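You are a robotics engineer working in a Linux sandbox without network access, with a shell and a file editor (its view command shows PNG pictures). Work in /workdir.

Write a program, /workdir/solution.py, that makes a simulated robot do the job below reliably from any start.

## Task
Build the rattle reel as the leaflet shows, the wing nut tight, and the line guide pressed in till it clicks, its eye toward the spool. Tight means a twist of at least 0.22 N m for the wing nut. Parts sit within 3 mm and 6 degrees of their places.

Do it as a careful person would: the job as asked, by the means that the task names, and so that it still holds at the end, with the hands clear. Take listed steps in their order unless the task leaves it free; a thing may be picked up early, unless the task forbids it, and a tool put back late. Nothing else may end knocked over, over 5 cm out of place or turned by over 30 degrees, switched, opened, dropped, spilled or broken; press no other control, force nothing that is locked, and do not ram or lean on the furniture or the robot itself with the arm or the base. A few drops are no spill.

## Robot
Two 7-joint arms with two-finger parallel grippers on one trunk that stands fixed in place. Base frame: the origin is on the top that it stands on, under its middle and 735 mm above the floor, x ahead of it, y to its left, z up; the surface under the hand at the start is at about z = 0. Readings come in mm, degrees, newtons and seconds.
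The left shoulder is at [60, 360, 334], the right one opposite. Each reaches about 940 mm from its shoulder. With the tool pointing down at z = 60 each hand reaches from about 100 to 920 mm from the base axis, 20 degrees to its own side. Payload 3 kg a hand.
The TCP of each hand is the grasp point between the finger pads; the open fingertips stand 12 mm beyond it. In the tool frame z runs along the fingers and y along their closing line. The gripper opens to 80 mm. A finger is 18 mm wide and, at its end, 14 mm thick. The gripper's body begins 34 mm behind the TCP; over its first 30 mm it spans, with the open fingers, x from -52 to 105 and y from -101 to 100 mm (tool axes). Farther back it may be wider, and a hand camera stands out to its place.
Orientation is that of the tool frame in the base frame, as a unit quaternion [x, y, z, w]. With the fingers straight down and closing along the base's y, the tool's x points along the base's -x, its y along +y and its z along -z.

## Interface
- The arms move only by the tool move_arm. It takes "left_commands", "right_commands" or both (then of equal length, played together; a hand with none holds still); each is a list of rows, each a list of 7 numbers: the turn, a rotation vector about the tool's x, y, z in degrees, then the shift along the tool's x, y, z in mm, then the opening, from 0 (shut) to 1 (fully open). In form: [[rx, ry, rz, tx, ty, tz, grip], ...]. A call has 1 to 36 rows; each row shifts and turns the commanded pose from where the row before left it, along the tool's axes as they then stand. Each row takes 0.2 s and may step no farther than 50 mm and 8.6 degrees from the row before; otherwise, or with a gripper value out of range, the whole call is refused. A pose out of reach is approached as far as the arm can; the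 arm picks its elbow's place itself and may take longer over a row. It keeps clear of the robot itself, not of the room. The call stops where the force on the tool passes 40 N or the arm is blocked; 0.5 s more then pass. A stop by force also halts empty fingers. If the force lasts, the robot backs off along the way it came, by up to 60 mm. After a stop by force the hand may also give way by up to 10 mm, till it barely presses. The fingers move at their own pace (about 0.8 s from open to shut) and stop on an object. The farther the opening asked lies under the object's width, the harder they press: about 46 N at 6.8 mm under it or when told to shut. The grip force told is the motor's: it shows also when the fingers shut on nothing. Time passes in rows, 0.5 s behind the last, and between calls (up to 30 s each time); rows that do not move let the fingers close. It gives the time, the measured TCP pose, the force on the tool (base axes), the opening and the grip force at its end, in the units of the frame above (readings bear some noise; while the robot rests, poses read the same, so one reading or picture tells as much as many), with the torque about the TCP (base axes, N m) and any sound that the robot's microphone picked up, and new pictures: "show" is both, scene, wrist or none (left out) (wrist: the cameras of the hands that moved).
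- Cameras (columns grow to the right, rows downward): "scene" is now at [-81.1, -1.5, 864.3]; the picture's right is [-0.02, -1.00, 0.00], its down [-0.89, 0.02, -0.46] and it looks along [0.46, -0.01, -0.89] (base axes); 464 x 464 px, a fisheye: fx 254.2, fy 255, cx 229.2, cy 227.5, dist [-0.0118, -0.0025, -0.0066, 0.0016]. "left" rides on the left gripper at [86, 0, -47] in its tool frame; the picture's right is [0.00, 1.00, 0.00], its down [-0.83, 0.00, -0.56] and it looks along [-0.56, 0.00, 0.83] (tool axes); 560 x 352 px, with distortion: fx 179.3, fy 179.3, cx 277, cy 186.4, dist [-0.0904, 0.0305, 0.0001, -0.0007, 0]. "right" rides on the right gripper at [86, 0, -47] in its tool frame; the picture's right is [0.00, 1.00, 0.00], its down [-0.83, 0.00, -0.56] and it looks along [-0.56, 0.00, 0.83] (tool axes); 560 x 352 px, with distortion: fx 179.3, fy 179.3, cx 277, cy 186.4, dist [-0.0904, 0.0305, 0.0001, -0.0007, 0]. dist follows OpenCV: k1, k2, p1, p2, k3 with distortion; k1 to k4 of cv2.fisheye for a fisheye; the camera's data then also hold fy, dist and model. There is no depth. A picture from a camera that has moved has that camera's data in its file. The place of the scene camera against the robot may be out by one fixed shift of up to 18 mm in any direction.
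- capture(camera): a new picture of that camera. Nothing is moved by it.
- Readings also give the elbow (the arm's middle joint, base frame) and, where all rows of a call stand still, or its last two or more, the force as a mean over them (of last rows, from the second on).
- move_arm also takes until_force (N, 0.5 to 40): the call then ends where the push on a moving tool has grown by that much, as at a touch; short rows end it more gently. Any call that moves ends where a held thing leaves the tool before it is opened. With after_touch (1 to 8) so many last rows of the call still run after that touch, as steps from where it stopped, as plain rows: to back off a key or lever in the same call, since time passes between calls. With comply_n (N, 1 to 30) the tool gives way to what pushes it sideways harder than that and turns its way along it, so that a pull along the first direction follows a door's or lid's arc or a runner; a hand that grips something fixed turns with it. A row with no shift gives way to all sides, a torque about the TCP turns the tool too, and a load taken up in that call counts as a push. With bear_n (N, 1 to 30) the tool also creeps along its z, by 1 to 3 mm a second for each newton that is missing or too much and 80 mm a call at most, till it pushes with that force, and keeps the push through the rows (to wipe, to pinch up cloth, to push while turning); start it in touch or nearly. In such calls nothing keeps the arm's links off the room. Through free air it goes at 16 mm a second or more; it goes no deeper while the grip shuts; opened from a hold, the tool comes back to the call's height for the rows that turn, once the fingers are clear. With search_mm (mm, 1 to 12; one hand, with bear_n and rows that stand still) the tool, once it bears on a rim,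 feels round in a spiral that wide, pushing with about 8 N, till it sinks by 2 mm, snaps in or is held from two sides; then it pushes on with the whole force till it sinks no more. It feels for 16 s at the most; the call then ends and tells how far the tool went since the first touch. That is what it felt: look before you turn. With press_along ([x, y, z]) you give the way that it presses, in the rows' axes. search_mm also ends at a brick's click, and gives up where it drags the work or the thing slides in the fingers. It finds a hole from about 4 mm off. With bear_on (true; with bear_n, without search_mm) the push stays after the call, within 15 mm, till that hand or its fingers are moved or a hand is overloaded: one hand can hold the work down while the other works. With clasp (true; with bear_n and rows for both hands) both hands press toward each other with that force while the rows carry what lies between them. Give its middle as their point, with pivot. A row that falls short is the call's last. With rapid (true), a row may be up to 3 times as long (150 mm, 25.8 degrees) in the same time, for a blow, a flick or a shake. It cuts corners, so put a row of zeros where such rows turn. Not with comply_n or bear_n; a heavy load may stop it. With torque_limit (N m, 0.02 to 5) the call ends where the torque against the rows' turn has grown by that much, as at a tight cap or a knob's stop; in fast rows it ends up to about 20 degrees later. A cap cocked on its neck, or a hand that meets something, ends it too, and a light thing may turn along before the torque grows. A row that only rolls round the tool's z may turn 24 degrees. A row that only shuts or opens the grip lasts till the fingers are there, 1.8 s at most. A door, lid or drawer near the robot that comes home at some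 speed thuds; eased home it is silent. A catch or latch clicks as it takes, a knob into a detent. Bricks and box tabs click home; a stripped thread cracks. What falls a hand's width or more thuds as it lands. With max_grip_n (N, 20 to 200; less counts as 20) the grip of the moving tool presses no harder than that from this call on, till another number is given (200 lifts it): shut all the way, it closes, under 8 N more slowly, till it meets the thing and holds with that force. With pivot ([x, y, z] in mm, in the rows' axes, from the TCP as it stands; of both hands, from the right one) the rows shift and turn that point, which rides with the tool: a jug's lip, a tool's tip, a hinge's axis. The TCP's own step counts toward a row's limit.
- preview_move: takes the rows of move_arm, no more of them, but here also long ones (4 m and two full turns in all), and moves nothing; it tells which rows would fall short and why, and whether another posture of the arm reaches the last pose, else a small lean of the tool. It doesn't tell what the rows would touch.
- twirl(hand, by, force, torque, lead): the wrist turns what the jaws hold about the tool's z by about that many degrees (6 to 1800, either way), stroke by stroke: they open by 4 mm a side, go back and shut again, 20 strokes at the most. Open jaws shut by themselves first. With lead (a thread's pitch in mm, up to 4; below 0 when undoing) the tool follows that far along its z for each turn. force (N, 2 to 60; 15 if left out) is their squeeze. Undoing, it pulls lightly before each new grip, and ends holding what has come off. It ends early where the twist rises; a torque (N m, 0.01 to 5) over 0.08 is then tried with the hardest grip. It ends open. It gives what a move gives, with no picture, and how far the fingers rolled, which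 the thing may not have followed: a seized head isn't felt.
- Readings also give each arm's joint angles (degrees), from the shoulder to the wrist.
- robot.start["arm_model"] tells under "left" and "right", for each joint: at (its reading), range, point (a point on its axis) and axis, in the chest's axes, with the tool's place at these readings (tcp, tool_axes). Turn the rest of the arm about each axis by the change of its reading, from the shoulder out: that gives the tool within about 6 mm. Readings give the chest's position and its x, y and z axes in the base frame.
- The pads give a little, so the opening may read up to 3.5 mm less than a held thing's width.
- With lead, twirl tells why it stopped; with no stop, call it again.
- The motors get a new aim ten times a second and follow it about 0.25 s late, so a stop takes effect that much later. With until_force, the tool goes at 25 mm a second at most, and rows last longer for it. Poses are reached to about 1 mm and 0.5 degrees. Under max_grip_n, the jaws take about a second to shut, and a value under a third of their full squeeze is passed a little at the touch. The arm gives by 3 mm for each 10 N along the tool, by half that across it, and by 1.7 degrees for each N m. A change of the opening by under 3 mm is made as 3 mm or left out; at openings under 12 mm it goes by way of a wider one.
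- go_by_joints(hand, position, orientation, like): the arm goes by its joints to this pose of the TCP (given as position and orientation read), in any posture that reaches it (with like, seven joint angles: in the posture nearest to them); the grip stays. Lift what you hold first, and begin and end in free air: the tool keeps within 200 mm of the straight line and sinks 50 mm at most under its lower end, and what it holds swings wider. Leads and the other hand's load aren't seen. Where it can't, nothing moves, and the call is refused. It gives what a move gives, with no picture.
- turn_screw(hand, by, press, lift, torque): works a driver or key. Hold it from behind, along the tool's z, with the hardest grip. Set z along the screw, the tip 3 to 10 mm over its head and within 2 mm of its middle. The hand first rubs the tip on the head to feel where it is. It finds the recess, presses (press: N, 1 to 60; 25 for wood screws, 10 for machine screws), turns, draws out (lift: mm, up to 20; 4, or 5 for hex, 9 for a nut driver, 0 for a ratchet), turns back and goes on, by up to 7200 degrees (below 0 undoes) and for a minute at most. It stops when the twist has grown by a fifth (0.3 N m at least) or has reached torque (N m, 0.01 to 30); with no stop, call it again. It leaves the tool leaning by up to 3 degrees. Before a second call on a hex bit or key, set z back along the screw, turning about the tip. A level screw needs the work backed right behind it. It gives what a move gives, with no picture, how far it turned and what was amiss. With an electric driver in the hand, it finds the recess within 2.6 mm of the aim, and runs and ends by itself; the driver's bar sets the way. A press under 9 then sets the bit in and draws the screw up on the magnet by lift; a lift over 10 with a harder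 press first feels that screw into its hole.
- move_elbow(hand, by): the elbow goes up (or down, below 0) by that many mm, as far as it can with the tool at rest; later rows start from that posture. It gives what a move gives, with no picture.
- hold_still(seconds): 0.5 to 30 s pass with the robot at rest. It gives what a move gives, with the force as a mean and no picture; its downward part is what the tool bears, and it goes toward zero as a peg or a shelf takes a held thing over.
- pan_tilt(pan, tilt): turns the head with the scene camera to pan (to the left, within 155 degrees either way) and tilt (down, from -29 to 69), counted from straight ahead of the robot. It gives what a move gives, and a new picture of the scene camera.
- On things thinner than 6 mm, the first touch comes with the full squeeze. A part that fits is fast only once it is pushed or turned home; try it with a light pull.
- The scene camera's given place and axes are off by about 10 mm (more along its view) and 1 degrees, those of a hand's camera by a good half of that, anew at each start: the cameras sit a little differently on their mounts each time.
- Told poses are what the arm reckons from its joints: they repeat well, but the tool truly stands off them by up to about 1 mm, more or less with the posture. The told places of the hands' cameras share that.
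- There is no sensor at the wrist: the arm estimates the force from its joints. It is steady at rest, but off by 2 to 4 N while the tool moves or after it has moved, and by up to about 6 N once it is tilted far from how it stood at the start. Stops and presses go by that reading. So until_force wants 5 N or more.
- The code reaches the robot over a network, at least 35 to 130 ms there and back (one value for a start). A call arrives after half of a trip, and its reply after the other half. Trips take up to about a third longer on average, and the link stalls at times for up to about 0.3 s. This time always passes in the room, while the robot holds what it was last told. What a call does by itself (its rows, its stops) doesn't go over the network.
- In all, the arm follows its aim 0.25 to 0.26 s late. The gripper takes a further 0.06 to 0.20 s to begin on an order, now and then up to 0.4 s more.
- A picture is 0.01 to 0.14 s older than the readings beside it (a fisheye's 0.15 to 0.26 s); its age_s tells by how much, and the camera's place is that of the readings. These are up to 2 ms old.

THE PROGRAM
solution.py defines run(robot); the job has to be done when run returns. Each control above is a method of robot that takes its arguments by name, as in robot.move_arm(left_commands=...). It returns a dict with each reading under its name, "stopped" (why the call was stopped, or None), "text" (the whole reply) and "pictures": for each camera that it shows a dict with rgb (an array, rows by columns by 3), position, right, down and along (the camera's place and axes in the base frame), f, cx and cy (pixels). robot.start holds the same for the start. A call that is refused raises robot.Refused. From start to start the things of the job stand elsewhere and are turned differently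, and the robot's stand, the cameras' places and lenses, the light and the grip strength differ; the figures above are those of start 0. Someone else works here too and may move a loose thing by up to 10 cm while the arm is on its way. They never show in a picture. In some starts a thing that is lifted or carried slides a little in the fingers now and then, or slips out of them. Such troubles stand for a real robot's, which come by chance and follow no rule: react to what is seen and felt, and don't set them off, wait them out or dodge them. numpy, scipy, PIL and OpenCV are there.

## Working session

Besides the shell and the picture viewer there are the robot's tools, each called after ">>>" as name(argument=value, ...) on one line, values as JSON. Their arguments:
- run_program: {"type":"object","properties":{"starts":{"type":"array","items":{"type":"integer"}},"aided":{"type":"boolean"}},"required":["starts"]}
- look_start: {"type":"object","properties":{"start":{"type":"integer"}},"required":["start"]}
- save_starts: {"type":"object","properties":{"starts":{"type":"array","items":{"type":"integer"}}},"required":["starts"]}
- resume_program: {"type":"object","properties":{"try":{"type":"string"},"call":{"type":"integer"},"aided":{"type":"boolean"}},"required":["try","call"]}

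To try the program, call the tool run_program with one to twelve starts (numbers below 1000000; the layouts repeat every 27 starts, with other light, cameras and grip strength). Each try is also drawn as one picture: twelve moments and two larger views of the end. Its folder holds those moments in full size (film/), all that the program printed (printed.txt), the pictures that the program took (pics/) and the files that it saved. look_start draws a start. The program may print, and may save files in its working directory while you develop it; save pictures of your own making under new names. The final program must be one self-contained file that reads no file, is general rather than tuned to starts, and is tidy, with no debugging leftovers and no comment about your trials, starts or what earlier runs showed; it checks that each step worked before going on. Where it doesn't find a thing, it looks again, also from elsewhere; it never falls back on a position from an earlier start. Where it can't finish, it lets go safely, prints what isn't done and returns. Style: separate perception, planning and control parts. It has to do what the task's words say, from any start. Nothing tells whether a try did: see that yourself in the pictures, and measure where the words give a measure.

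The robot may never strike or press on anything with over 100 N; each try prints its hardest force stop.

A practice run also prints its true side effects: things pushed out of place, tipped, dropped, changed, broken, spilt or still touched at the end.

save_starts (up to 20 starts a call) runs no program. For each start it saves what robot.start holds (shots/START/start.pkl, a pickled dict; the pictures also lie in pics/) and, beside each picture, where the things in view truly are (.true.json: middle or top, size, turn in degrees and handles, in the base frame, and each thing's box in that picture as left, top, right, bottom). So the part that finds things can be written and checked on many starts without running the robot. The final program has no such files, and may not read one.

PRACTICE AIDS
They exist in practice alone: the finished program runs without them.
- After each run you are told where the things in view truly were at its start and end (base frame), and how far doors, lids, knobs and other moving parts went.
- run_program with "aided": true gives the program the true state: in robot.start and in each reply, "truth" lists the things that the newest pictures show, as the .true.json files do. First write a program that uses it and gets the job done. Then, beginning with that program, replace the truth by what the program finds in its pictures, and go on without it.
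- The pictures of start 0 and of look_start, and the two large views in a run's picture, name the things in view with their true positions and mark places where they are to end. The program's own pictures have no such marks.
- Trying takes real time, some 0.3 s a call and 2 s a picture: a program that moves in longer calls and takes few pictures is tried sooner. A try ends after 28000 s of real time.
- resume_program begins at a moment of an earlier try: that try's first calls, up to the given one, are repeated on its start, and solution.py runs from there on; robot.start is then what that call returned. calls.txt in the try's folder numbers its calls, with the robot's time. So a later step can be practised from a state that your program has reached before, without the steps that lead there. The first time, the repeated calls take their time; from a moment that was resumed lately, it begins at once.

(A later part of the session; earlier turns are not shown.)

```bash
cd /workdir; cat src/g_job.py
```

```text
# ======================================================================================
# The job
# ======================================================================================

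class Step(NamedTuple):
    """One step of the leaflet. Heights are those of the part over its seat."""

    name: str
    carrier: str
    seats: list             # on the carrier
    rims: tuple             # the heights at which the part has to find its way in
    gap: float = 0.0        # the height at which it is let go
    fall: float = 0.0       # the greatest such height, where the hand has no room lower down
    fall_cost: float = 1.0

    @property
    def headroom(self):
        return self.rims[0] + 10


STEPS = [
    Step("spacer", "bracket", [(*AXLE_AT, 19)], (97,), fall=75, fall_cost=0.01),
    Step("bushing", "bracket", [(*AXLE_AT, 31)], (85,)),
    Step("red half", "bracket", [(*AXLE_AT, 31)], (85, 69), fall=16, fall_cost=0.03),
    Step("bell", "red half", [(*at, DISC_TOP) for at in BELL_PINS], (29, 11), gap=3, fall=8, fall_cost=0.1),
    Step("rung", "red half", [(*at, 4) for at in RUNG_HOLES], (8,), gap=3),
    Step("cream half", "red half", [(0, 0, 44)], (41, 25, 12)),
    Step("washer", "bracket", [(*AXLE_AT, 100)], (16,), fall=6, fall_cost=0.05),
    Step("wing nut", "bracket", [(*AXLE_AT, NUT_SEAT + THREAD)], (5.5,), gap=1.5),
    Step("guide", "bracket", [(*GUIDE_HOLE_AT, 10)], (9,), gap=3),
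]
SCATTERED = {"red half": 1, "cream half": 1, "bell": 3, "spacer": 1, "wing nut": 1}
SPARE_TRIES, SWEEPS = 10, 3
PRESSES = (22, 30, 36, 40)

# Places of the hands over the board for a look at everything: x, y, z, heading, lean.
LOOKOUTS = {
    "right": [(200, -70, 190, -20, -25), (230, -10, 170, 90, -10), (200, -50, 190, 190, -20)],
    "left": [(-90, -20, 190, 180, -25), (-40, -50, 170, -90, -10), (20, -10, 190, 0, -25), (-60, -20, 190, 80, -15)],
}
SEARCH_SPOTS = [(x, y, 0) for y in (-60, -230, 90) for x in (0, -170, 170, -340, 340)]


class Scout:
    """Moves the cameras about to find things."""

    def __init__(self, rig):
        self.rig, self.scene, self.arms = rig, rig.scene, rig.arms
        self.last_seen, self.sweeps = {}, Counter()

    def look_out(self, hand):
        arm, views = self.arms[hand], []
        for x, y, z, heading, lean in LOOKOUTS[hand]:
            if self.rig.travel(arm, self.scene.board.pose @ Pose([x, y, z], tool_down(heading, lean)), floor=150):
                views.append(arm.look())
        return views

    def survey(self):
        """Fixes the places of the board and of the cameras, and finds the parts."""
        scene = self.scene
        for arm in self.arms.values():
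            arm.move([arm.aim.shifted(max(350 - arm.aim.p[2], 0) * EZ)])
        views = {hand: self.look_out(hand) or self.look_out(hand) for hand in LOOKOUTS}
        for hand in HANDS:
            board, bracket = scene.board.at(scene.board.pose), scene.bracket.at(scene.bracket.pose)
            if not views[hand] or calibrate(views[hand], board, bracket) < FOUND:
                raise Stuck(f"the {hand} hand's camera doesn't show the board")
            if hand == HANDS[0]:
                scene.board.pose, scene.bracket.pose = (b.pose.shifted(-board.pose.p[2] * EZ) for b in (board, bracket))
            self.arms[hand].correct(scene.bracket.pose.p - bracket.pose.p)
            for view in views[hand]:
                view.drift = view.drift + self.arms[hand].offset
            learn_board_colour(views[hand], scene)
        views = views["left"] + views["right"]
        scene.leaflet.pose = scene.board.pose @ LEAFLET_BEHIND_BOARD
        locate_leaflet(views, scene)
        scene.loose = [Body(SHAPES[name], scene.board.pose @ Pose(at), name) for name in HOLDERS for at in HOLDERS[name]]
        for name, count in SCATTERED.items():
            scene.search(views, name, count)

    def looks_at(self, place, count, wanted=lambda pose: True, **kinds):
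        """Views of the place from different sides, as they are taken."""
        headings = []
        for arm, pose in viewpoints(place, list(self.arms.values()), Relief(self.scene.solids()), **kinds):
            heading = twist_of(pose.R)
            if len(headings) < count and all(abs(wrap(heading - other)) > 70 for other in headings) and wanted(pose):
                if self.rig.travel(arm, pose):
                    headings.append(heading)
                    yield self.rig.look(arm, place)

    def find_near(self, name, spot, count):
        views, place = [], np.array([*spot[:2], 60.0])
        for view in self.looks_at(place, count):
            views.append(view)
            if len(views) > 1 and self.scene.search(views, name, near=place, reach=180, least=0.45):
                return True
        return False

    def find(self, name):
        """Looks for a part round where it was last seen, then from the lookouts, then spot by spot."""
        scene = self.scene
        if name in self.last_seen and self.find_near(name, self.last_seen[name], 3):
            return True
        self.sweeps[name] += 1
        return self.sweeps[name] <= SWEEPS and bool(
            scene.search([view for hand in LOOKOUTS for view in self.look_out(hand)], name)
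            or any(self.find_near(name, spot, 2) for spot in scene.board.pose(SEARCH_SPOTS)))

    def verify(self, arm, part, felt):
        """Checks, from other sides if need be, that the part sits in its place; felt says that it was felt to."""
        scene, views = self.scene, []

        def in_sight(pose):
            points = part.pose(part.shape.corners)
            hidden = sum(body.hides(pose(CAMERA_IN_TOOL.p), points) for body in scene.solids(part))
            return np.mean(hidden == 0) > 0.3

        for view in itertools.chain([self.rig.look(arm, part.middle)], self.looks_at(part.middle, 3, in_sight)):
            views.append(view)
            if scene.shows(view, part):
                return
        hanging = scene.hanging(views, part)
        if hanging:
            scene.loose.append(hanging)
        if hanging or scene.search(views, part.name, near=part.middle, reach=200, least=SURE) or not felt:
            scene.built.remove(part)
            self.last_seen[part.name] = part.middle
            raise Mishap(f"the {part.name} didn't stay in its place")
        print(f"The {part.name} was felt to go in, but can't be seen there.")

    def inspect_rungs(self):
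        """Looks down on the spool; a rung that doesn't stand upright in its hole counts as loose again."""
        scene = self.scene
        views = list(self.looks_at(scene.axle + 70 * EZ, 2, heights=(68,), leans=(-35,), ahead=30))
        scene.refit_spool(views)
        for rung in [body for body in scene.built if body.name == "rung"]:
            share, seen = scene.stance_of(views, rung)
            if views and (share < 0.5 or seen.pose.tilt > 5):
                scene.built.remove(rung)
                scene.loose += [seen] * (share >= 0.5)
                self.last_seen["rung"] = rung.middle
                raise Mishap("a rung doesn't stand upright")


class Builder:
    """Takes the leaflet's steps one by one."""

    def __init__(self, robot, board_pose):
        self.scene = Scene(board_pose)
        self.rig = Rig(robot, self.scene)
        self.scout = Scout(self.rig)
        self.arms = list(self.rig.arms.values())
        self.tight, self.clicked, self.shortcut = False, False, True

    def free_seats(self, step):
        seats = [self.scene.fitted(step.carrier).pose @ Pose(at) for at in step.seats]
        taken = [body.pose.p for body in self.scene.built if body.name == step.name]
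        return [seat for seat in seats if all(np.linalg.norm(seat.p - p) > 12 for p in taken)]

    def goal_of(self, step):
        seats = self.free_seats(step)
        if step.name == "bell":
            seats.sort(key=lambda seat: np.linalg.norm(seat.p - self.rig.arms["right"].chain.shoulder))
        yaws = range(0, 360, 15 if step.name == "wing nut" else PERIODS.get(step.name, 15))
        costs = [0.0, 4.0] if step.name == "guide" else [0.0] * len(yaws)
        return Goal([seats[0] @ Pose(R=turn(EZ, yaw)) for yaw in yaws], costs, step.fall, step.fall_cost)

    def choose(self, step, goal):
        parts = [part for part in self.scene.loose if part.name == step.name][:3]
        for detours in (0, 2):
            plans = [plan(part, goal, self.scene, self.arms, detours, self.shortcut) for part in parts]
            choices = min(filter(None, plans), key=lambda choices: choices.best().cost, default=None)
            if choices and (detours or choices.best().cost < EASY_ENOUGH):
                return choices
        self.shortcut = True
        if parts:
            self.scout.last_seen[step.name] = parts[0].middle
            self.scene.loose.remove(parts[0])
        raise Mishap(f"no {step.name} is seen where a hand can take it")

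    def fetch(self, choices, headroom):
        """Takes the part in a hand by the best transfer that the arm can follow; gives that, or None."""
        scene, rig, part = self.scene, self.rig, choices.part
        for _ in range(24):
            transfer = choices.best()
            if transfer is None:
                break
            arm, grip = rig.arms[transfer.hand], transfer.grip
            pick, place = part.pose @ grip.pose, transfer.seat @ grip.pose
            arm.opening = grip.width + ROOM_TO_TAKE
            if not rig.travel(arm, pick.shifted((max(part.highest + 32, 82) - pick.p[2]) * EZ), [pick]):
                choices.reject(transfer, placing=False)
            elif not rig.can_carry(arm, pick, place.shifted(headroom * EZ), place.shifted(transfer.fall * EZ)):
                choices.reject(transfer, placing=True)
            else:
                self.scout.last_seen[part.name] = part.middle
                if not scene.confirm(rig.look(arm, part.middle), part):
                    raise Mishap(f"the {part.name} isn't where it was")
                if np.linalg.norm((part.pose @ grip.pose).p - pick.p) > 3.5:
                    raise Mishap(f"the {part.name} lies a little off")
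                taken = arm.take(part, grip)
                scene.loose.remove(part)
                if not taken:
                    raise Mishap(f"the fingers missed the {part.name}")
                return transfer
        for arm in self.arms:
            rig.park(arm)
        return None

    def check_hold(self, arm):
        if not arm.holds():
            name, arm.held = arm.held.name, None
            self.scout.last_seen[name] = arm.pose.p
            arm.set_opening(arm.grip.width + ROOM_TO_LEAVE)
            raise Mishap(f"the {name} slipped out of the fingers")

    def carry(self, arm, seat, headroom):
        self.check_hold(arm)
        place = seat @ arm.held.pose.inverse()
        arrived = self.rig.travel(arm, place.shifted(headroom * EZ))
        self.check_hold(arm)
        if not arrived:
            raise Mishap(f"the arm didn't get there with the {arm.held.name}")

    def put_aside(self, arm, transfer):
        part = arm.held
        self.carry(arm, transfer.seat, transfer.fall + 25)
        arm.lower(transfer.seat @ part.pose.inverse(), end=transfer.fall - 0.5)
        arm.let_go()
        arm.rise(50, 20.0)
        self.scout.last_seen[part.name] = transfer.seat.p
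        self.scene.search([self.rig.look(arm, transfer.seat.p)], part.name, near=transfer.seat.p, reach=70)

    def free_hand(self, arm):
        """Puts down what the hand still holds after a mishap."""
        part, = arm.load()
        goal = goal_aside(part, self.scene, self.arms)
        grip = arm.grip._replace(pose=arm.held.pose.inverse())
        choices = Choices(part, goal, self.scene, [arm], [grip], held=True) if goal.seats else None
        while arm.held:
            transfer = choices and choices.best()
            if not transfer:
                raise Stuck(f"there is no place to put the {part.name} down")
            try:
                self.put_aside(arm, transfer)
            except Mishap:
                choices.reject(transfer, placing=True)

    def align(self, arm, step, seat):
        """Brings the held part over its seat and looks at it; gives the height at which it is to be let go."""
        scene, carrier = self.scene, self.scene.fitted(step.carrier)
        self.carry(arm, carrier.pose @ seat, step.headroom)
        view = self.rig.look(arm, carrier.pose(seat.p) + step.rims[0] * EZ)
        self.check_hold(arm)
        held, = arm.load()
        self.held_share = refit_held(view, held, arm.grip, scene.solids())
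        arm.held.pose = arm.pose.inverse() @ held.pose
        if step.name in ("bell", "rung"):
            scene.refit_spool([view], [held])
        place, width = carrier.pose @ seat @ arm.held.pose.inverse(), round(arm.width)
        cost, fall = room_cost(Relief(scene.solids()), place, finger_points(width + ROOM_TO_LEAVE, width),
                               max(step.fall, step.gap) + 2.5, step.fall_cost)
        if np.isinf(cost) or not arm.can_follow([place.shifted(fall * EZ)]):
            raise Mishap(f"the {step.name} has slid too far in the fingers")
        return max(fall, step.gap)

    def fit_part(self, arm, step, transfer):
        scene, carrier = self.scene, self.scene.fitted(step.carrier)
        seat = carrier.pose.inverse() @ transfer.seat
        for _ in range(1 if step.name == "cream half" else 3):
            end = self.align(arm, step, seat)
            inside = arm.insert(carrier.pose @ seat, step.rims, end, keyed=step.name == "cream half")
            if inside or not arm.holds():
                break
            arm.rise(step.headroom - arm.height_over(carrier.pose @ seat))
        else:
            raise Mishap(f"the {step.name} won't go in")
        part = arm.held.at(carrier.pose @ seat)
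        if inside and step.name == "guide":
            self.clicked = arm.press(part.pose @ arm.held.pose.inverse(), PRESSES)
        elif inside and step.name == "cream half" and arm.height_over(part.pose) > 3:
            arm.press(part.pose @ arm.held.pose.inverse(), (15,))
        lift = step.headroom - arm.height_over(part.pose)
        arm.let_go()
        scene.built.append(part)
        arm.rise(max(lift - 12, 150 - arm.aim.p[2]), 20.0)
        self.scout.verify(arm, part, inside)

    def place_part(self, step):
        """One move of the step's part: to its seat if it can go there, else aside."""
        scene = self.scene
        if sum(body.name == step.name for body in scene.loose + scene.built) < len(step.seats):
            self.scout.find(step.name)
        if step.name == "cream half":
            self.scout.inspect_rungs()
        goal = self.goal_of(step)
        choices = self.choose(step, goal)
        transfer = self.fetch(choices, step.headroom if choices.goal is goal else 40)
        self.shortcut = transfer is not None
        if transfer and choices.goal is goal:
            self.fit_part(self.rig.arms[transfer.hand], step, transfer)
        elif transfer:
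            self.put_aside(self.rig.arms[transfer.hand], transfer)

    def tighten(self):
        """Screws the wing nut down from where it sits on its thread."""
        nut, home = self.scene.fitted("wing nut"), self.scene.axle[2] + NUT_SEAT
        for arm, grasp in screwing_poses(nut, self.arms):
            arm.opening = 40.0
            if self.rig.travel(arm, grasp.shifted(45 * EZ), [grasp]):
                self.rig.look(arm, nut.middle)
                tight, turned = arm.screw_down(grasp, nut.pose.p[2] - home)
                arm.rise(45)
                self.scene.refit_nut(self.rig.look(arm, nut.middle), max(nut.pose.p[2] - turned * PITCH / 360, home))
                self.scout.verify(arm, nut, tight)
                self.tight = tight and nut.pose.p[2] < home + 3.5
                break
        if not self.tight:
            raise Mishap("the wing nut isn't tight on the washer")

    def push_guide(self):
        """Presses on the guide's eye with the shut fingers."""
        guide = self.scene.fitted("guide")
        top = np.array([*guide.pose.p[:2], guide.highest])
        for arm, pose in viewpoints(top, self.arms, Relief(self.scene.solids(guide)), (FINGERTIP + 8,), (0,)):
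            arm.opening = 0.0
            if self.rig.travel(arm, pose.shifted(20 * EZ), [pose]):
                arm.clicked = False
                arm.move([pose], step=5.0)
                self.clicked = arm.press(pose.shifted(-8 * EZ), PRESSES)
                arm.rise(60, 20.0)
                return

    def move_away(self, part):
        choices = choices_aside(part, self.scene, self.arms)
        transfer = choices and self.fetch(choices, 40)
        if transfer:
            self.put_aside(self.rig.arms[transfer.hand], transfer)

    def attempt(self, action, *arguments):
        """Runs the action; after a mishap, it frees the hands."""
        try:
            action(*arguments)
        except Mishap as mishap:
            print(f"Trying again: {mishap}.")
            for arm in self.arms:
                if arm.held:
                    self.free_hand(arm)

    def make_room(self):
        """Moves the later parts that lie awkwardly to better places, while the spool isn't yet in the way."""
        for attempt in range(6):
            awkward = [part for part in self.scene.loose if part.name in ("bell", "cream half", "wing nut")
                       and hard_to_take(part, self.scene, self.arms)]
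            if not awkward:
                break
            self.attempt(self.move_away, awkward[attempt % len(awkward)])

    def steps_left(self):
        return [step for step in STEPS if sum(body.name == step.name for body in self.scene.built) < len(step.seats)]

    def build(self):
        self.scout.survey()
        self.assemble()

    def assemble(self):
        tries = Counter()
        while steps := self.steps_left():
            step = steps[0]
            tries[step.name] += 1
            if tries[step.name] > SPARE_TRIES + 2 * len(step.seats):
                raise Stuck(f"the work doesn't get on to the {step.name}")
            if step.name == "red half" and tries[step.name] == 1:
                self.make_room()
            if step.name == "guide" and not self.tight:
                self.attempt(self.tighten)
            else:
                self.attempt(self.place_part, step)
        if not self.clicked:
            self.push_guide()

    def withdraw(self):
        """Sets down what is still in a hand, right below it, and takes the hands out of the way."""
        for arm in self.arms:
            if arm.held:
                arm.lower(arm.aim.shifted(-arm.load()[0].lowest * EZ))
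                arm.let_go()
        for arm in self.arms:
            if not arm.parked:
                self.rig.park(arm)

    def undone(self):
        return ([f"the {step.name} isn't fitted" for step in self.steps_left()] +
                ["the wing nut isn't tight"] * (not self.tight) + ["the guide hasn't clicked"] * (not self.clicked))


def locate_board(robot):
    """The board's pose from the head's camera, which looks about if need be."""
    picture = robot.start["pictures"]["scene"]
    for pan, tilt in ((-30, 60), (30, 60), (0, 45), (-70, 55), (70, 55), (0, 65)):
        if pose := find_board(View(picture, Mount())):
            return pose
        picture = robot.pan_tilt(pan=pan, tilt=tilt)["pictures"]["scene"]
    return None


def run(robot):
    board_pose = locate_board(robot)
    if board_pose is None:
        print("Not done: the parts board is nowhere to be seen, and nothing is built.")
        return
    builder = Builder(robot, board_pose)
    for work in (builder.build, builder.withdraw):
        try:
            work()
        except (Stuck, robot.Refused) as trouble:
            print(f"Stopping: {trouble}.")
    undone = builder.undone()
    print(f"Not done: {'; '.join(undone)}." if undone else "The reel is built.")
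```

```bash
cd /workdir; cat src/f_control.py; cat dev/off.py dev/rec.py dev/x_dbg.py dev/build.sh dev/resume.py
```

```text
# ======================================================================================
# Control
# ======================================================================================

class Stuck(Exception):
    """A step that the robot can't do."""


class Mishap(Exception):
    """Something that went wrong, which a new try may put right."""


class Arm:
    """One arm: its readings, the pose that it was last told, and its camera."""

    TIGHT = 0.55  # N m as read; the reading may be 0.2 over the true twist

    def __init__(self, robot, hand):
        self.robot, self.hand = robot, hand
        self.mount, self.chain = Mount(), Chain(robot.start, hand)
        self.held, self.grip, self.parked, self.clicked = None, None, False, False
        self.offset = np.zeros(3)
        self.read(robot.start)
        self.aim = self.pose
        self.opening = FULL_OPENING if self.width > 75 else self.width

    def read(self, reply):
        def reading(name):
            return np.array(reply[f"{self.hand}_{name}"], float)

        self.reply = reply
        self.pose = Pose(reading("position") + self.offset, Rotation.from_quat(reading("orientation")).as_matrix())
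        self.width = float(reading("width"))
        self.force, self.torque = reading("wrist_force"), reading("wrist_torque")
        self.joints = reading("joint angles")
        self.clicked |= any(sound in str(reply.get("heard")) for sound in ("click", "snap"))

    def rows_through(self, poses, step=48.0, swing=8.4):
        """Rows that lead from the aim through the poses, each with the aim that it leaves."""
        rows, start = [], self.aim
        for goal in poses:
            spin = Rotation.from_matrix(start.R.T @ goal.R).as_rotvec(degrees=True)
            count = int(max(np.linalg.norm(goal.p - start.p) / step, np.linalg.norm(spin) / swing)) + 1
            shift, R = (goal.p - start.p) / count, Rotation.from_rotvec(spin / count, degrees=True).as_matrix()
            for _ in range(count):
                row = [*(spin / count), *(shift @ start.R), self.opening / FULL_OPENING]
                start = Pose(start.p + shift, start.R @ R)
                rows.append(([float(x) for x in row], start))
        return rows

    def send(self, rows, **options):
        self.read(self.robot.move_arm(**{f"{self.hand}_commands": rows}, **options))
        return not self.reply["stopped"] and "out of reach" not in self.reply["text"]

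    def move(self, poses, step=48.0, swing=8.4, **options):
        """Goes through the poses; tells whether the arm got to the end."""
        rows = self.rows_through(poses, step, swing)
        for first in range(0, len(rows), 36):
            chunk = rows[first:first + 36]
            before, self.aim = self.aim, chunk[-1][1]
            if not self.send([row for row, _ in chunk], **options):
                self.resume_from_stop(before)
                return False
            self.follow_reading()
        return True

    def resume_from_stop(self, before):
        if "row's line" in (self.reply["stopped"] or "") and np.allclose(before.R, self.aim.R, atol=1e-3):
            way = unit(self.aim.p - before.p)
            self.aim = self.aim.shifted(way * (way @ (self.pose.p - self.aim.p)))
            if np.linalg.norm(self.aim.p - self.pose.p) < 2.0:
                return
        self.aim = self.pose

    def follow_reading(self):
        """Draws the reckoned aim toward the reading: in free air the arm keeps that close to it."""
        spin = Rotation.from_matrix(self.pose.R @ self.aim.R.T).as_rotvec()
        gap = self.pose.p - self.aim.p
        if np.linalg.norm(self.force) < 6.0:
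            self.aim = Pose(self.pose.p - np.clip(0.7 * gap, -0.45, 0.45),
                            Rotation.from_rotvec(0.25 * spin).as_matrix() @ self.aim.R)

    def can_follow(self, poses):
        stride = len(poses) // 16 + 1
        poses = poses[:2] + poses[2:-3:stride] + poses[2:][-3:]
        rows = [row for row, _ in self.rows_through(poses, step=600.0, swing=90.0)]
        try:
            return "fall short" not in self.robot.preview_move(**{f"{self.hand}_commands": rows})["text"]
        except self.robot.Refused:
            return False

    def unwind(self, goal):
        """Gets out of a cramped posture: high up by any way, and from there to the goal joint by joint."""
        up = self.aim.shifted(max(190 - self.aim.p[2], 0) * EZ)
        out = unit((up.p - self.chain.shoulder) * [1, 1, 0])
        for z, reach in itertools.product((340, 280, 240), (0, 50, 100)):
            way = [up, Pose([*(up.p + reach * out)[:2], max(z, up.p[2])], up.R)]
            if self.can_follow(way) and self.move(way):
                self.read(self.robot.go_by_joints(
                    hand=self.hand, position=goal.p.tolist(), like=self.chain.postures([goal])[0][0].tolist(),
                    orientation=Rotation.from_matrix(goal.R).as_quat().tolist()))
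                self.aim = self.pose
                return not self.reply["stopped"]
        return False

    def still_row(self):
        return [0.0] * 6 + [self.opening / FULL_OPENING]

    def set_opening(self, opening, **options):
        self.opening = float(np.clip(opening, 0, FULL_OPENING))
        self.send([self.still_row()] * 2, **options)

    def rise(self, by, step=5.0):
        return self.move([self.aim.shifted(by * EZ)], step=step)

    def lower(self, goal, rims=(), end=0.0):
        """Feels its way down to end mm over the goal, slowest near the rims; gives how far it fell short."""
        heights = [max(self.aim.p[2] - goal.p[2], end + 0.1)]
        while heights[-1] > end:
            near = min(abs(heights[-1] - 1 - rim) for rim in (*rims, 0)) < 4
            heights.append(max(heights[-1] - (1.5 if near else 4.5), end))
        self.move([goal.shifted(height * EZ) for height in heights[1:]], until_force=8)
        return self.pose.p[2] - goal.p[2] - end

    def take(self, part, grip):
        """Comes down on the part from right above it, pinches it and lifts it; tells whether it has it."""
        pick, self.clicked = part.pose @ grip.pose, False
        self.move([pick.shifted((part.highest + 18 - pick.p[2]) * EZ)])
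        if self.lower(pick) < 2.5:
            pose = self.pose.inverse() @ part.pose
            self.set_opening(0)
            if -4.5 < self.width - grip.width < 3.5 and self.width > 1.0:
                self.held = part.at(pose.shifted(-pose(grip.pinch)[1] * EY))
                self.grip = grip._replace(width=self.width)
                out = part.pose.axis if part.pose.tilt < 45 else EZ
                self.move([self.aim.shifted(10 * out), self.aim.shifted(10 * out + 16 * EZ)], step=5.0)
                return True
            self.set_opening(max(grip.width, self.width) + ROOM_TO_TAKE)
        self.rise(part.highest + 30 - self.aim.p[2], 10.0)
        return False

    def holds(self):
        return self.width > max(self.grip.width - 5.0, 1.0)

    def let_go(self):
        self.set_opening(max(self.width, self.grip.width) + 1 + ROOM_TO_LEAVE)
        self.held = None
        self.rise(12, 4.0)

    def height_over(self, seat):
        """How far the held part is over its seat."""
        return self.pose(self.held.pose.p)[2] - seat.p[2]

    def insert(self, seat, rims, end, keyed):
        """Lowers the held part over its rims, pecking about where it meets one; tells whether it is in.

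        A keyed part is centred before its last rim, and has to be turned right to get over that.
        """
        shifts = [Pose(r * toward(a + first)) for r, first in ((0.9, 0), (1.7, 30)) for a in (0, 180, 60, 240, 120, 300)]
        spins = [Pose(R=turn(EZ, angle)) for angle in (2, -2, 4, -4)]
        hold, centred = self.held.pose.inverse(), Pose()
        place = seat @ hold
        self.move([place.shifted((rims[0] + 4) * EZ)], step=4.0)
        while True:
            self.lower(place, rims, end)
            height = self.height_over(seat)
            if height < max(end + 2.5, rims[-1] - 4.0) or not self.holds():
                return self.holds()
            if keyed and height < rims[-1] + 5 and spins:
                place = seat @ centred @ spins.pop(0) @ hold
            elif shifts and (height > rims[-1] + 5 or not keyed):
                centred = shifts.pop(0)
                place = seat @ centred @ hold
            else:
                return False
            up = self.pose.p[2] + 3
            self.move([Pose([*self.aim.p[:2], up], self.aim.R), Pose([*place.p[:2], up], place.R)])

    def press(self, place, forces):
        """Presses down past the place, each time harder, till something clicks; tells whether it did."""
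        for force in forces:
            if not self.clicked:
                self.move([place.shifted(-22 * EZ)], step=1.5, until_force=force)
        return self.clicked

    def roll(self, by, rest=0, **options):
        """Turns the tool clockwise about its own axis, and rests for some rows; gives how far it got."""
        before, count = twist_of(self.pose.R), int(np.ceil(by / 12))
        self.send([[0, 0, by / count, 0, 0, 0, self.opening / FULL_OPENING]] * count + [self.still_row()] * rest, **options)
        self.aim = self.pose
        return by / 2 + wrap(before - twist_of(self.pose.R) - by / 2)

    def stroke(self, **options):
        """Turns the pinched nut as far as the wrist has room, in small steps once it resists; gives (tight, how far)."""
        room = max(self.chain.roll_sense * (self.joints[6] - self.chain.limits[:, 6].mean()) + 75, 5.0)
        turned = self.roll(room, torque_limit=0.25, **options)
        for _ in range(40):
            if (self.torque[2] > 0.2 or self.reply["stopped"]) and turned < room + 50:
                turned += self.roll(3, rest=3)
                if self.torque[2] > self.TIGHT:
                    return True, turned
            elif turned < room - 3:
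                turned += self.roll(room - turned, torque_limit=0.25)
        return False, turned

    def screw_down(self, grasp, depth):
        """Turns a wing nut down by up to that depth, from this pose of the tool on it; gives (tight, how far)."""
        tight, total, start = False, 0.0, grasp.shifted(EZ)
        if self.lower(start) > 2.5:
            return tight, total
        for stroke in range(20):
            self.move([start])
            self.set_opening(0)
            pinched = self.width > 12
            if pinched:
                tight, turned = self.stroke(**({"bear_n": 5} if stroke in (0, 1, 14) else {}))
                total += turned
            self.set_opening(50)
            self.aim = self.pose
            if tight or not pinched:
                break
            over = Pose(grasp.p + (1 - min(total * PITCH / 360, depth)) * EZ, tool_down(twist_of(self.pose.R)))
            start = over @ Pose(R=turn(EZ, -180))
            self.move([over, over @ Pose(R=turn(EZ, -90)), start])
        return tight, total

    def look(self):
        self.send([self.still_row()], show="wrist")
        view = View(self.reply["pictures"][self.hand], self.mount, self.pose.shifted(-self.offset), self.width)
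        view.drift = self.offset.copy()
        return view

    def correct(self, offset):
        """Takes note of how far the tool truly stands off its told place."""
        self.pose, self.aim = self.pose.shifted(offset - self.offset), self.aim.shifted(offset - self.offset)
        self.offset = offset.copy()

    def load(self):
        return [] if self.held is None else [self.held.at(self.pose @ self.held.pose)]

    def cloud(self):
        """Points on the hand and on what it holds, in the tool's frame."""
        held = [] if self.held is None else [self.held.pose(self.held.shape.skin(4.0))]
        opening = round(max(self.width, self.opening))
        return np.vstack([palm_points(), finger_points(opening, opening), *held])


class Rig:
    """Both arms, moved round the things of the scene; one is parked while the other works."""

    PARKS = {"left": (-15.0, 380.0, 430.0), "right": (-85.0, 520.0, 380.0)}
    CRUISE = 85.0

    def __init__(self, robot, scene):
        self.scene = scene
        self.arms = {hand: Arm(robot, hand) for hand in HANDS}

    def travel(self, arm, goal, then=(), floor=CRUISE):
        """Takes the hand to the goal by a clear way, if it can then go on; tells whether it got there."""
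        for other in self.arms.values():
            if other is not arm and not other.parked:
                self.park(other)
        return self.drive(arm, goal, then, floor)

    def ways(self, arm, start, joints, goal, cloud, floor=CRUISE):
        hubs = [self.scene.board.pose([x, 0, 0]) for x in (0, 200)] + [arm.chain.shoulder + 430 * EX]
        return routes(arm.chain, joints, start, goal, cloud, Relief(self.scene.solids()), floor, hubs)

    def drive(self, arm, goal, then, floor):
        for way in self.ways(arm, arm.aim, arm.joints, goal, arm.cloud(), floor):
            if arm.can_follow(way + list(then)):
                arm.parked = False
                return arm.move(way)
        return False

    def can_carry(self, arm, pick, above, place):
        """Whether the arm, which stands over the pick, can go on from there to the place."""
        ways = self.ways(arm, pick, arm.joints, above, arm.cloud(), self.CRUISE + 50)
        return any(arm.can_follow([pick, *way, place]) for way in ways)

    def look(self, arm, focus):
        """A picture from the hand, whose place is put right by the board and the bracket in it."""
        view = arm.look()
        self.scene.register(view, focus, arm.load())
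        arm.correct(view.drift)
        return view

    def park(self, arm):
        bearing, radius, z = self.PARKS[arm.hand]
        place = arm.chain.shoulder + radius * toward(bearing)
        rest = Pose([*place[:2], z], tool_down(bearing))
        arm.parked = self.drive(arm, rest, (), 150.0) or arm.unwind(rest)
        if not arm.parked:
            raise Stuck(f"the {arm.hand} arm can't get out of the way")
import sys,time; sys.path.insert(0,'dev')
from tools import *
from tools import _A
def builder(run,k):
    d=pickle.load(open(glob.glob('runs/'+run)[0]+'/data.pkl','rb')); sc,arms=loadstate(d,k)
    for h in arms: arms[h].hand=h
    B=Builder.__new__(Builder); B.scene=sc; B.arms=list(arms.values()); B.rig=_A(); B.rig.arms=arms; B.scout=_A(); B.scout.last_seen={}; B.shortcut=True; return B
def show(C,goal,n=4):
    for i in range(n):
        T=C.best()
        if T is None: print('  none'); break
        a,b=C.part.pose@T.grip.pose,T.seat@T.grip.pose
        print('  ','direct' if C.goal is goal else 'aside',T.hand,'c%.1f'%T.cost,'pick hd %.0f'%twist_of(a.R),a.axis,'place',b.p.round(),'hd %.0f'%twist_of(b.R),b.axis,'tilt %.0f'%T.seat.tilt); C.reject(T,False)


# ---- development recorder
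import pickle, time as _time
NAMES = {"spool spacer": "spacer", "spool bushing": "bushing", "red spool half": "red half", "cream spool half": "cream half", "reel bell": "bell", "spool rung": "rung", "drag washer": "washer", "wing nut": "wing nut", "line guide": "guide"}
class Rec:
    def __init__(s, robot):
        s._r = robot; s.start = robot.start; s.Refused = robot.Refused; s.n = 0; s.truth = robot.start.get("truth"); s.last = robot.start; s.spent = {}; s.previews = []; s.short = 0
    def __getattr__(s, name):
        f = getattr(s._r, name)
        def call(*a, **k):
            t = _time.time(); r = f(*a, **k); s.n += 1
            key = name + ('+pic' if r.get('pictures') else ''); c = s.spent.setdefault(key, [0, 0.]); c[0] += 1; c[1] += _time.time() - t
            if r.get("truth"): s.truth = r["truth"]
            if name == 'preview_move':
                h = list(k)[0][:-9]; s.previews.append((h, s.last[h + '_position'], s.last[h + '_orientation'], s.last[h + '_joint angles'], list(k.values())[0], r['text'])); s.short += 'fall short' in r['text']
            elif 'time' in r:
                s.last = r
                odd = [l for l in r['text'].split('\n') if l and not l.startswith(('left', 'right', 'time', 'chest', 'head', 'stopped in', 'stops so far'))]
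                if odd: log('  ODD', s.n, odd, [q for q in r if not q.startswith(('left', 'right', 'time', 'chest', 'head', 'stopped', 'text', 'truth', 'pictures'))])
                if 'out of reach' in r['text']: print('  REACH', s.n, r['text'][:200].replace('\n', ' | '))
            return r
        return call
def pack(view, **k):
    return dict(jpg=cv2.imencode('.png', view.rgb)[1], focal=view.focal, centre=view.centre, dist=view.dist, tool=(view.tool.p, view.tool.R), opening=view.opening, **k)


# ---- development driver
import traceback, base64, zlib
np.set_printoptions(precision=1, suppress=True, linewidth=170)
VIEWS = []; LOG = open('log.txt', 'w'); _print = print
def log(*a, **k): _print(*a, file=LOG, flush=True, **k)
def print(*a, **k): _print(*a, **k); log(*a, **k)
def truth_near(robot, name, p):
    c = [t for t in (robot.truth or []) if NAMES.get(t['name']) == name and np.linalg.norm(np.array(t['centre']) - p) < 25]
    return min(c, key=lambda t: np.linalg.norm(np.array(t['centre']) - p)) if c else None
def hook(cls, name, after=None, before=None):
    f = getattr(cls, name)
    def g(self, *a, **k):
        b = before(self, *a, **k) if before else None
        r = f(self, *a, **k)
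        if after: after(self, r, b, *a, **k)
        return r
    setattr(cls, name, g)
def _look(arm, v, b): VIEWS.append((v, pack(v, hand=arm.hand, n=arm.robot.n, truth=arm.robot.truth, held=None if arm.held is None else (arm.held.name, arm.held.pose.p, arm.held.pose.R))))
def _flush():
    for i, x in enumerate(VIEWS):
        if isinstance(x, tuple): x[1]['drift'] = x[0].drift; x[1]['mount'] = (x[0].mount.error.p, x[0].mount.error.R); x[1]['board_colour'] = x[0].mount.board_colour; VIEWS[i] = x[1]
hook(Arm, 'look', _look)
def _fetch(B, T, p0, C, headroom):
    if T is None: log(' no transfer'); return
    arm = B.rig.arms[T.hand]; part = C.part
    log(' take%s %s c%.1f lean %d hd %.0f>%.0f fall %.0f agr %.2f moved' % ('' if headroom != 40 else ' ASIDE tilt %.0f>%.0f' % (part.pose.tilt, T.seat.tilt), T.hand[0], T.cost, np.degrees(np.arcsin(-arm.pose.R[2, 0])), twist_of(arm.pose.R), twist_of((T.seat @ T.grip.pose).R), T.fall, B.scene.agreement), part.pose.p - p0, 'w %.1f/%.0f' % (arm.width, T.grip.width))
hook(Builder, 'fetch', _fetch, lambda B, C, *a: C.part.pose.p)
def _align(B, end, h0, arm, step, seat):
    log(' held %.2f end %.1f d' % (B.held_share, end), arm.held.pose(arm.grip.pinch) - h0(arm.grip.pinch), Rotation.from_matrix(arm.held.pose.R @ h0.R.T).as_rotvec(degrees=True), 'off', arm.offset, ('yaw %.1f' % B.scene.fitted('red half').pose.yaw if step.carrier != 'bracket' else ''))
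hook(Builder, 'align', _align, lambda B, arm, *a: arm.held.pose)
def _lower(arm, short, b, place, rims=(), end=0):
    if arm.reply['stopped']: log('  touch', 'holding' if arm.held else 'empty', arm.pose.p - place.p, 'F', arm.force)
hook(Arm, 'lower', _lower)
def _shows(sc, r, b, view, part):
    t = truth_near(ROBOT, part.name, part.middle)
    log(' seen %s %.2f n%d' % (r, sc.share, sc.count), sc.seen.pose.p - part.pose.p, 'true', t and (np.array(t['centre']) - part.middle, t['yaw'], t['tilt']))
hook(Scene, 'shows', _shows)
def _search(sc, r, b, views, name, *a, **k): log(' search', name, len(views), [(x.middle.round(), round(x.pose.tilt)) for x in r])
hook(Scene, 'search', _search)
hook(Arm, 'unwind', lambda arm, r, b, g: print('  UNWIND', arm.hand, r))
def state(B):
    P = lambda q: (q.p, q.R)
    return dict(fixed=[P(b.pose) for b in (B.scene.board, B.scene.bracket, B.scene.leaflet)], loose=[(b.name, P(b.pose)) for b in B.scene.loose], built=[(b.name, P(b.pose)) for b in B.scene.built],
                arms={h: (P(a.mount.error), a.mount.board_colour, a.offset, a.parked, a.opening) for h, a in B.rig.arms.items()}, model={k: MODEL[k] for k in ('arm_model', 'chest position', 'chest axes')})
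def restore(robot, S):
    robot.start = {**robot.start, **S['model']}
    B = Builder(robot, Pose(*S['fixed'][0])); sc = B.scene; sc.bracket.pose = Pose(*S['fixed'][1]); sc.leaflet.pose = Pose(*S['fixed'][2])
    sc.loose, sc.built = ([Body(SHAPES[n], Pose(*p), n) for n, p in S[k]] for k in ('loose', 'built'))
    B.tight = S.get('tight', False); B.scout.last_seen = S.get('last_seen', {})
    for h, (e, c, o, pk, op) in S['arms'].items():
        a = B.rig.arms[h]; a.mount.error = Pose(*e); a.mount.board_colour = c; a.correct(o); a.parked = pk; a.opening = op
    return B
STATES = {}
def _attempt(B, action, *a):
    if len(B.scene.built) >= globals().get('LAST', 99): raise Stuck('LAST')
    _flush(); k = len(B.scene.built); st = (ROBOT.n, dict(state(B), tight=B.tight, last_seen=dict(B.scout.last_seen))); STATES.setdefault(k, st); STATES['c%d' % ROBOT.n] = st
    log(k, action.__name__, getattr(a[0], 'name', '') if a else '', 'call', ROBOT.n, 't %.0f' % ROBOT.last['time'], 'short', ROBOT.short)
hook(Builder, 'attempt', None, _attempt)
hook(Arm, 'screw_down', lambda arm, r, b, *a: print('  screwed', r[0], round(r[1]), arm.torque[2]))
hook(Arm, 'stroke', lambda arm, r, b, **k: log('  stroke', r[0], round(r[1]), arm.pose.p, arm.force, arm.torque[2], arm.width, arm.joints[[2, 6]]))
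hook(Scene, 'stance_of', lambda sc, r, b, v, rung: log('  stance %.2f %.0f' % (r[0], r[1].pose.tilt), len(v)))
_mv = Arm.move
def _move(arm, poses, *a, **k):
    r = _mv(arm, poses, *a, **k)
    if k.get('until_force', 0) > 8: log('  press', k['until_force'], arm.pose.p, arm.clicked)
    elif not r and 'until_force' not in k: print('  STOP', arm.robot.n, arm.pose.p, (arm.reply['stopped'] or 'reach')[:90])
    return r
Arm.move = _move
def run(robot):
    global MODEL, ROBOT
    ROBOT = robot = Rec(robot); B = None
    try:
        if 'RESUME' in globals():
            first, S = pickle.loads(zlib.decompress(base64.b64decode(RESUME))); B = restore(robot, S); MODEL = robot.start; robot.n = BASE
            experiment(B) if 'experiment' in globals() else B.assemble()
        else:
            MODEL = robot.start; B = Builder(robot, locate_board(robot)); B.build()
        B.withdraw(); print('END call', robot.n, 't %.0f' % robot.last['time'], 'short', robot.short, B.undone())
    except Exception:
        print('FAIL at', B and len(B.scene.built), 'call', robot.n, traceback.format_exc()[-120:].replace('\n', ' ')); log(traceback.format_exc()); log(robot.last['text'][:500])
    _flush(); pickle.dump(dict(views=VIEWS, states=STATES, previews=robot.previews), open('data.pkl', 'wb'))
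#!/bin/bash
# build.sh [extra files]: concatenates the sources into solution.py
cd /workdir; cat src/*.py "$@" > solution.py; python3 -m py_compile solution.py && wc -l solution.py
import pickle,sys,glob,zlib,base64,os
r=glob.glob('/workdir/runs/'+sys.argv[1]+'*')[0]; k=sys.argv[2]; k=int(k) if k.isdigit() else k
n,S=pickle.load(open(r+'/data.pkl','rb'))['states'][k]
open('/workdir/dev/_resume.py','w').write('RESUME=%r\nBASE=%d\n'%(base64.b64encode(zlib.compress(pickle.dumps((k,S)))),n))
os.system('/workdir/dev/build.sh dev/rec.py dev/x_dbg.py dev/_resume.py '+' '.join(sys.argv[3:]))
print(os.path.basename(r),'call',n)
```

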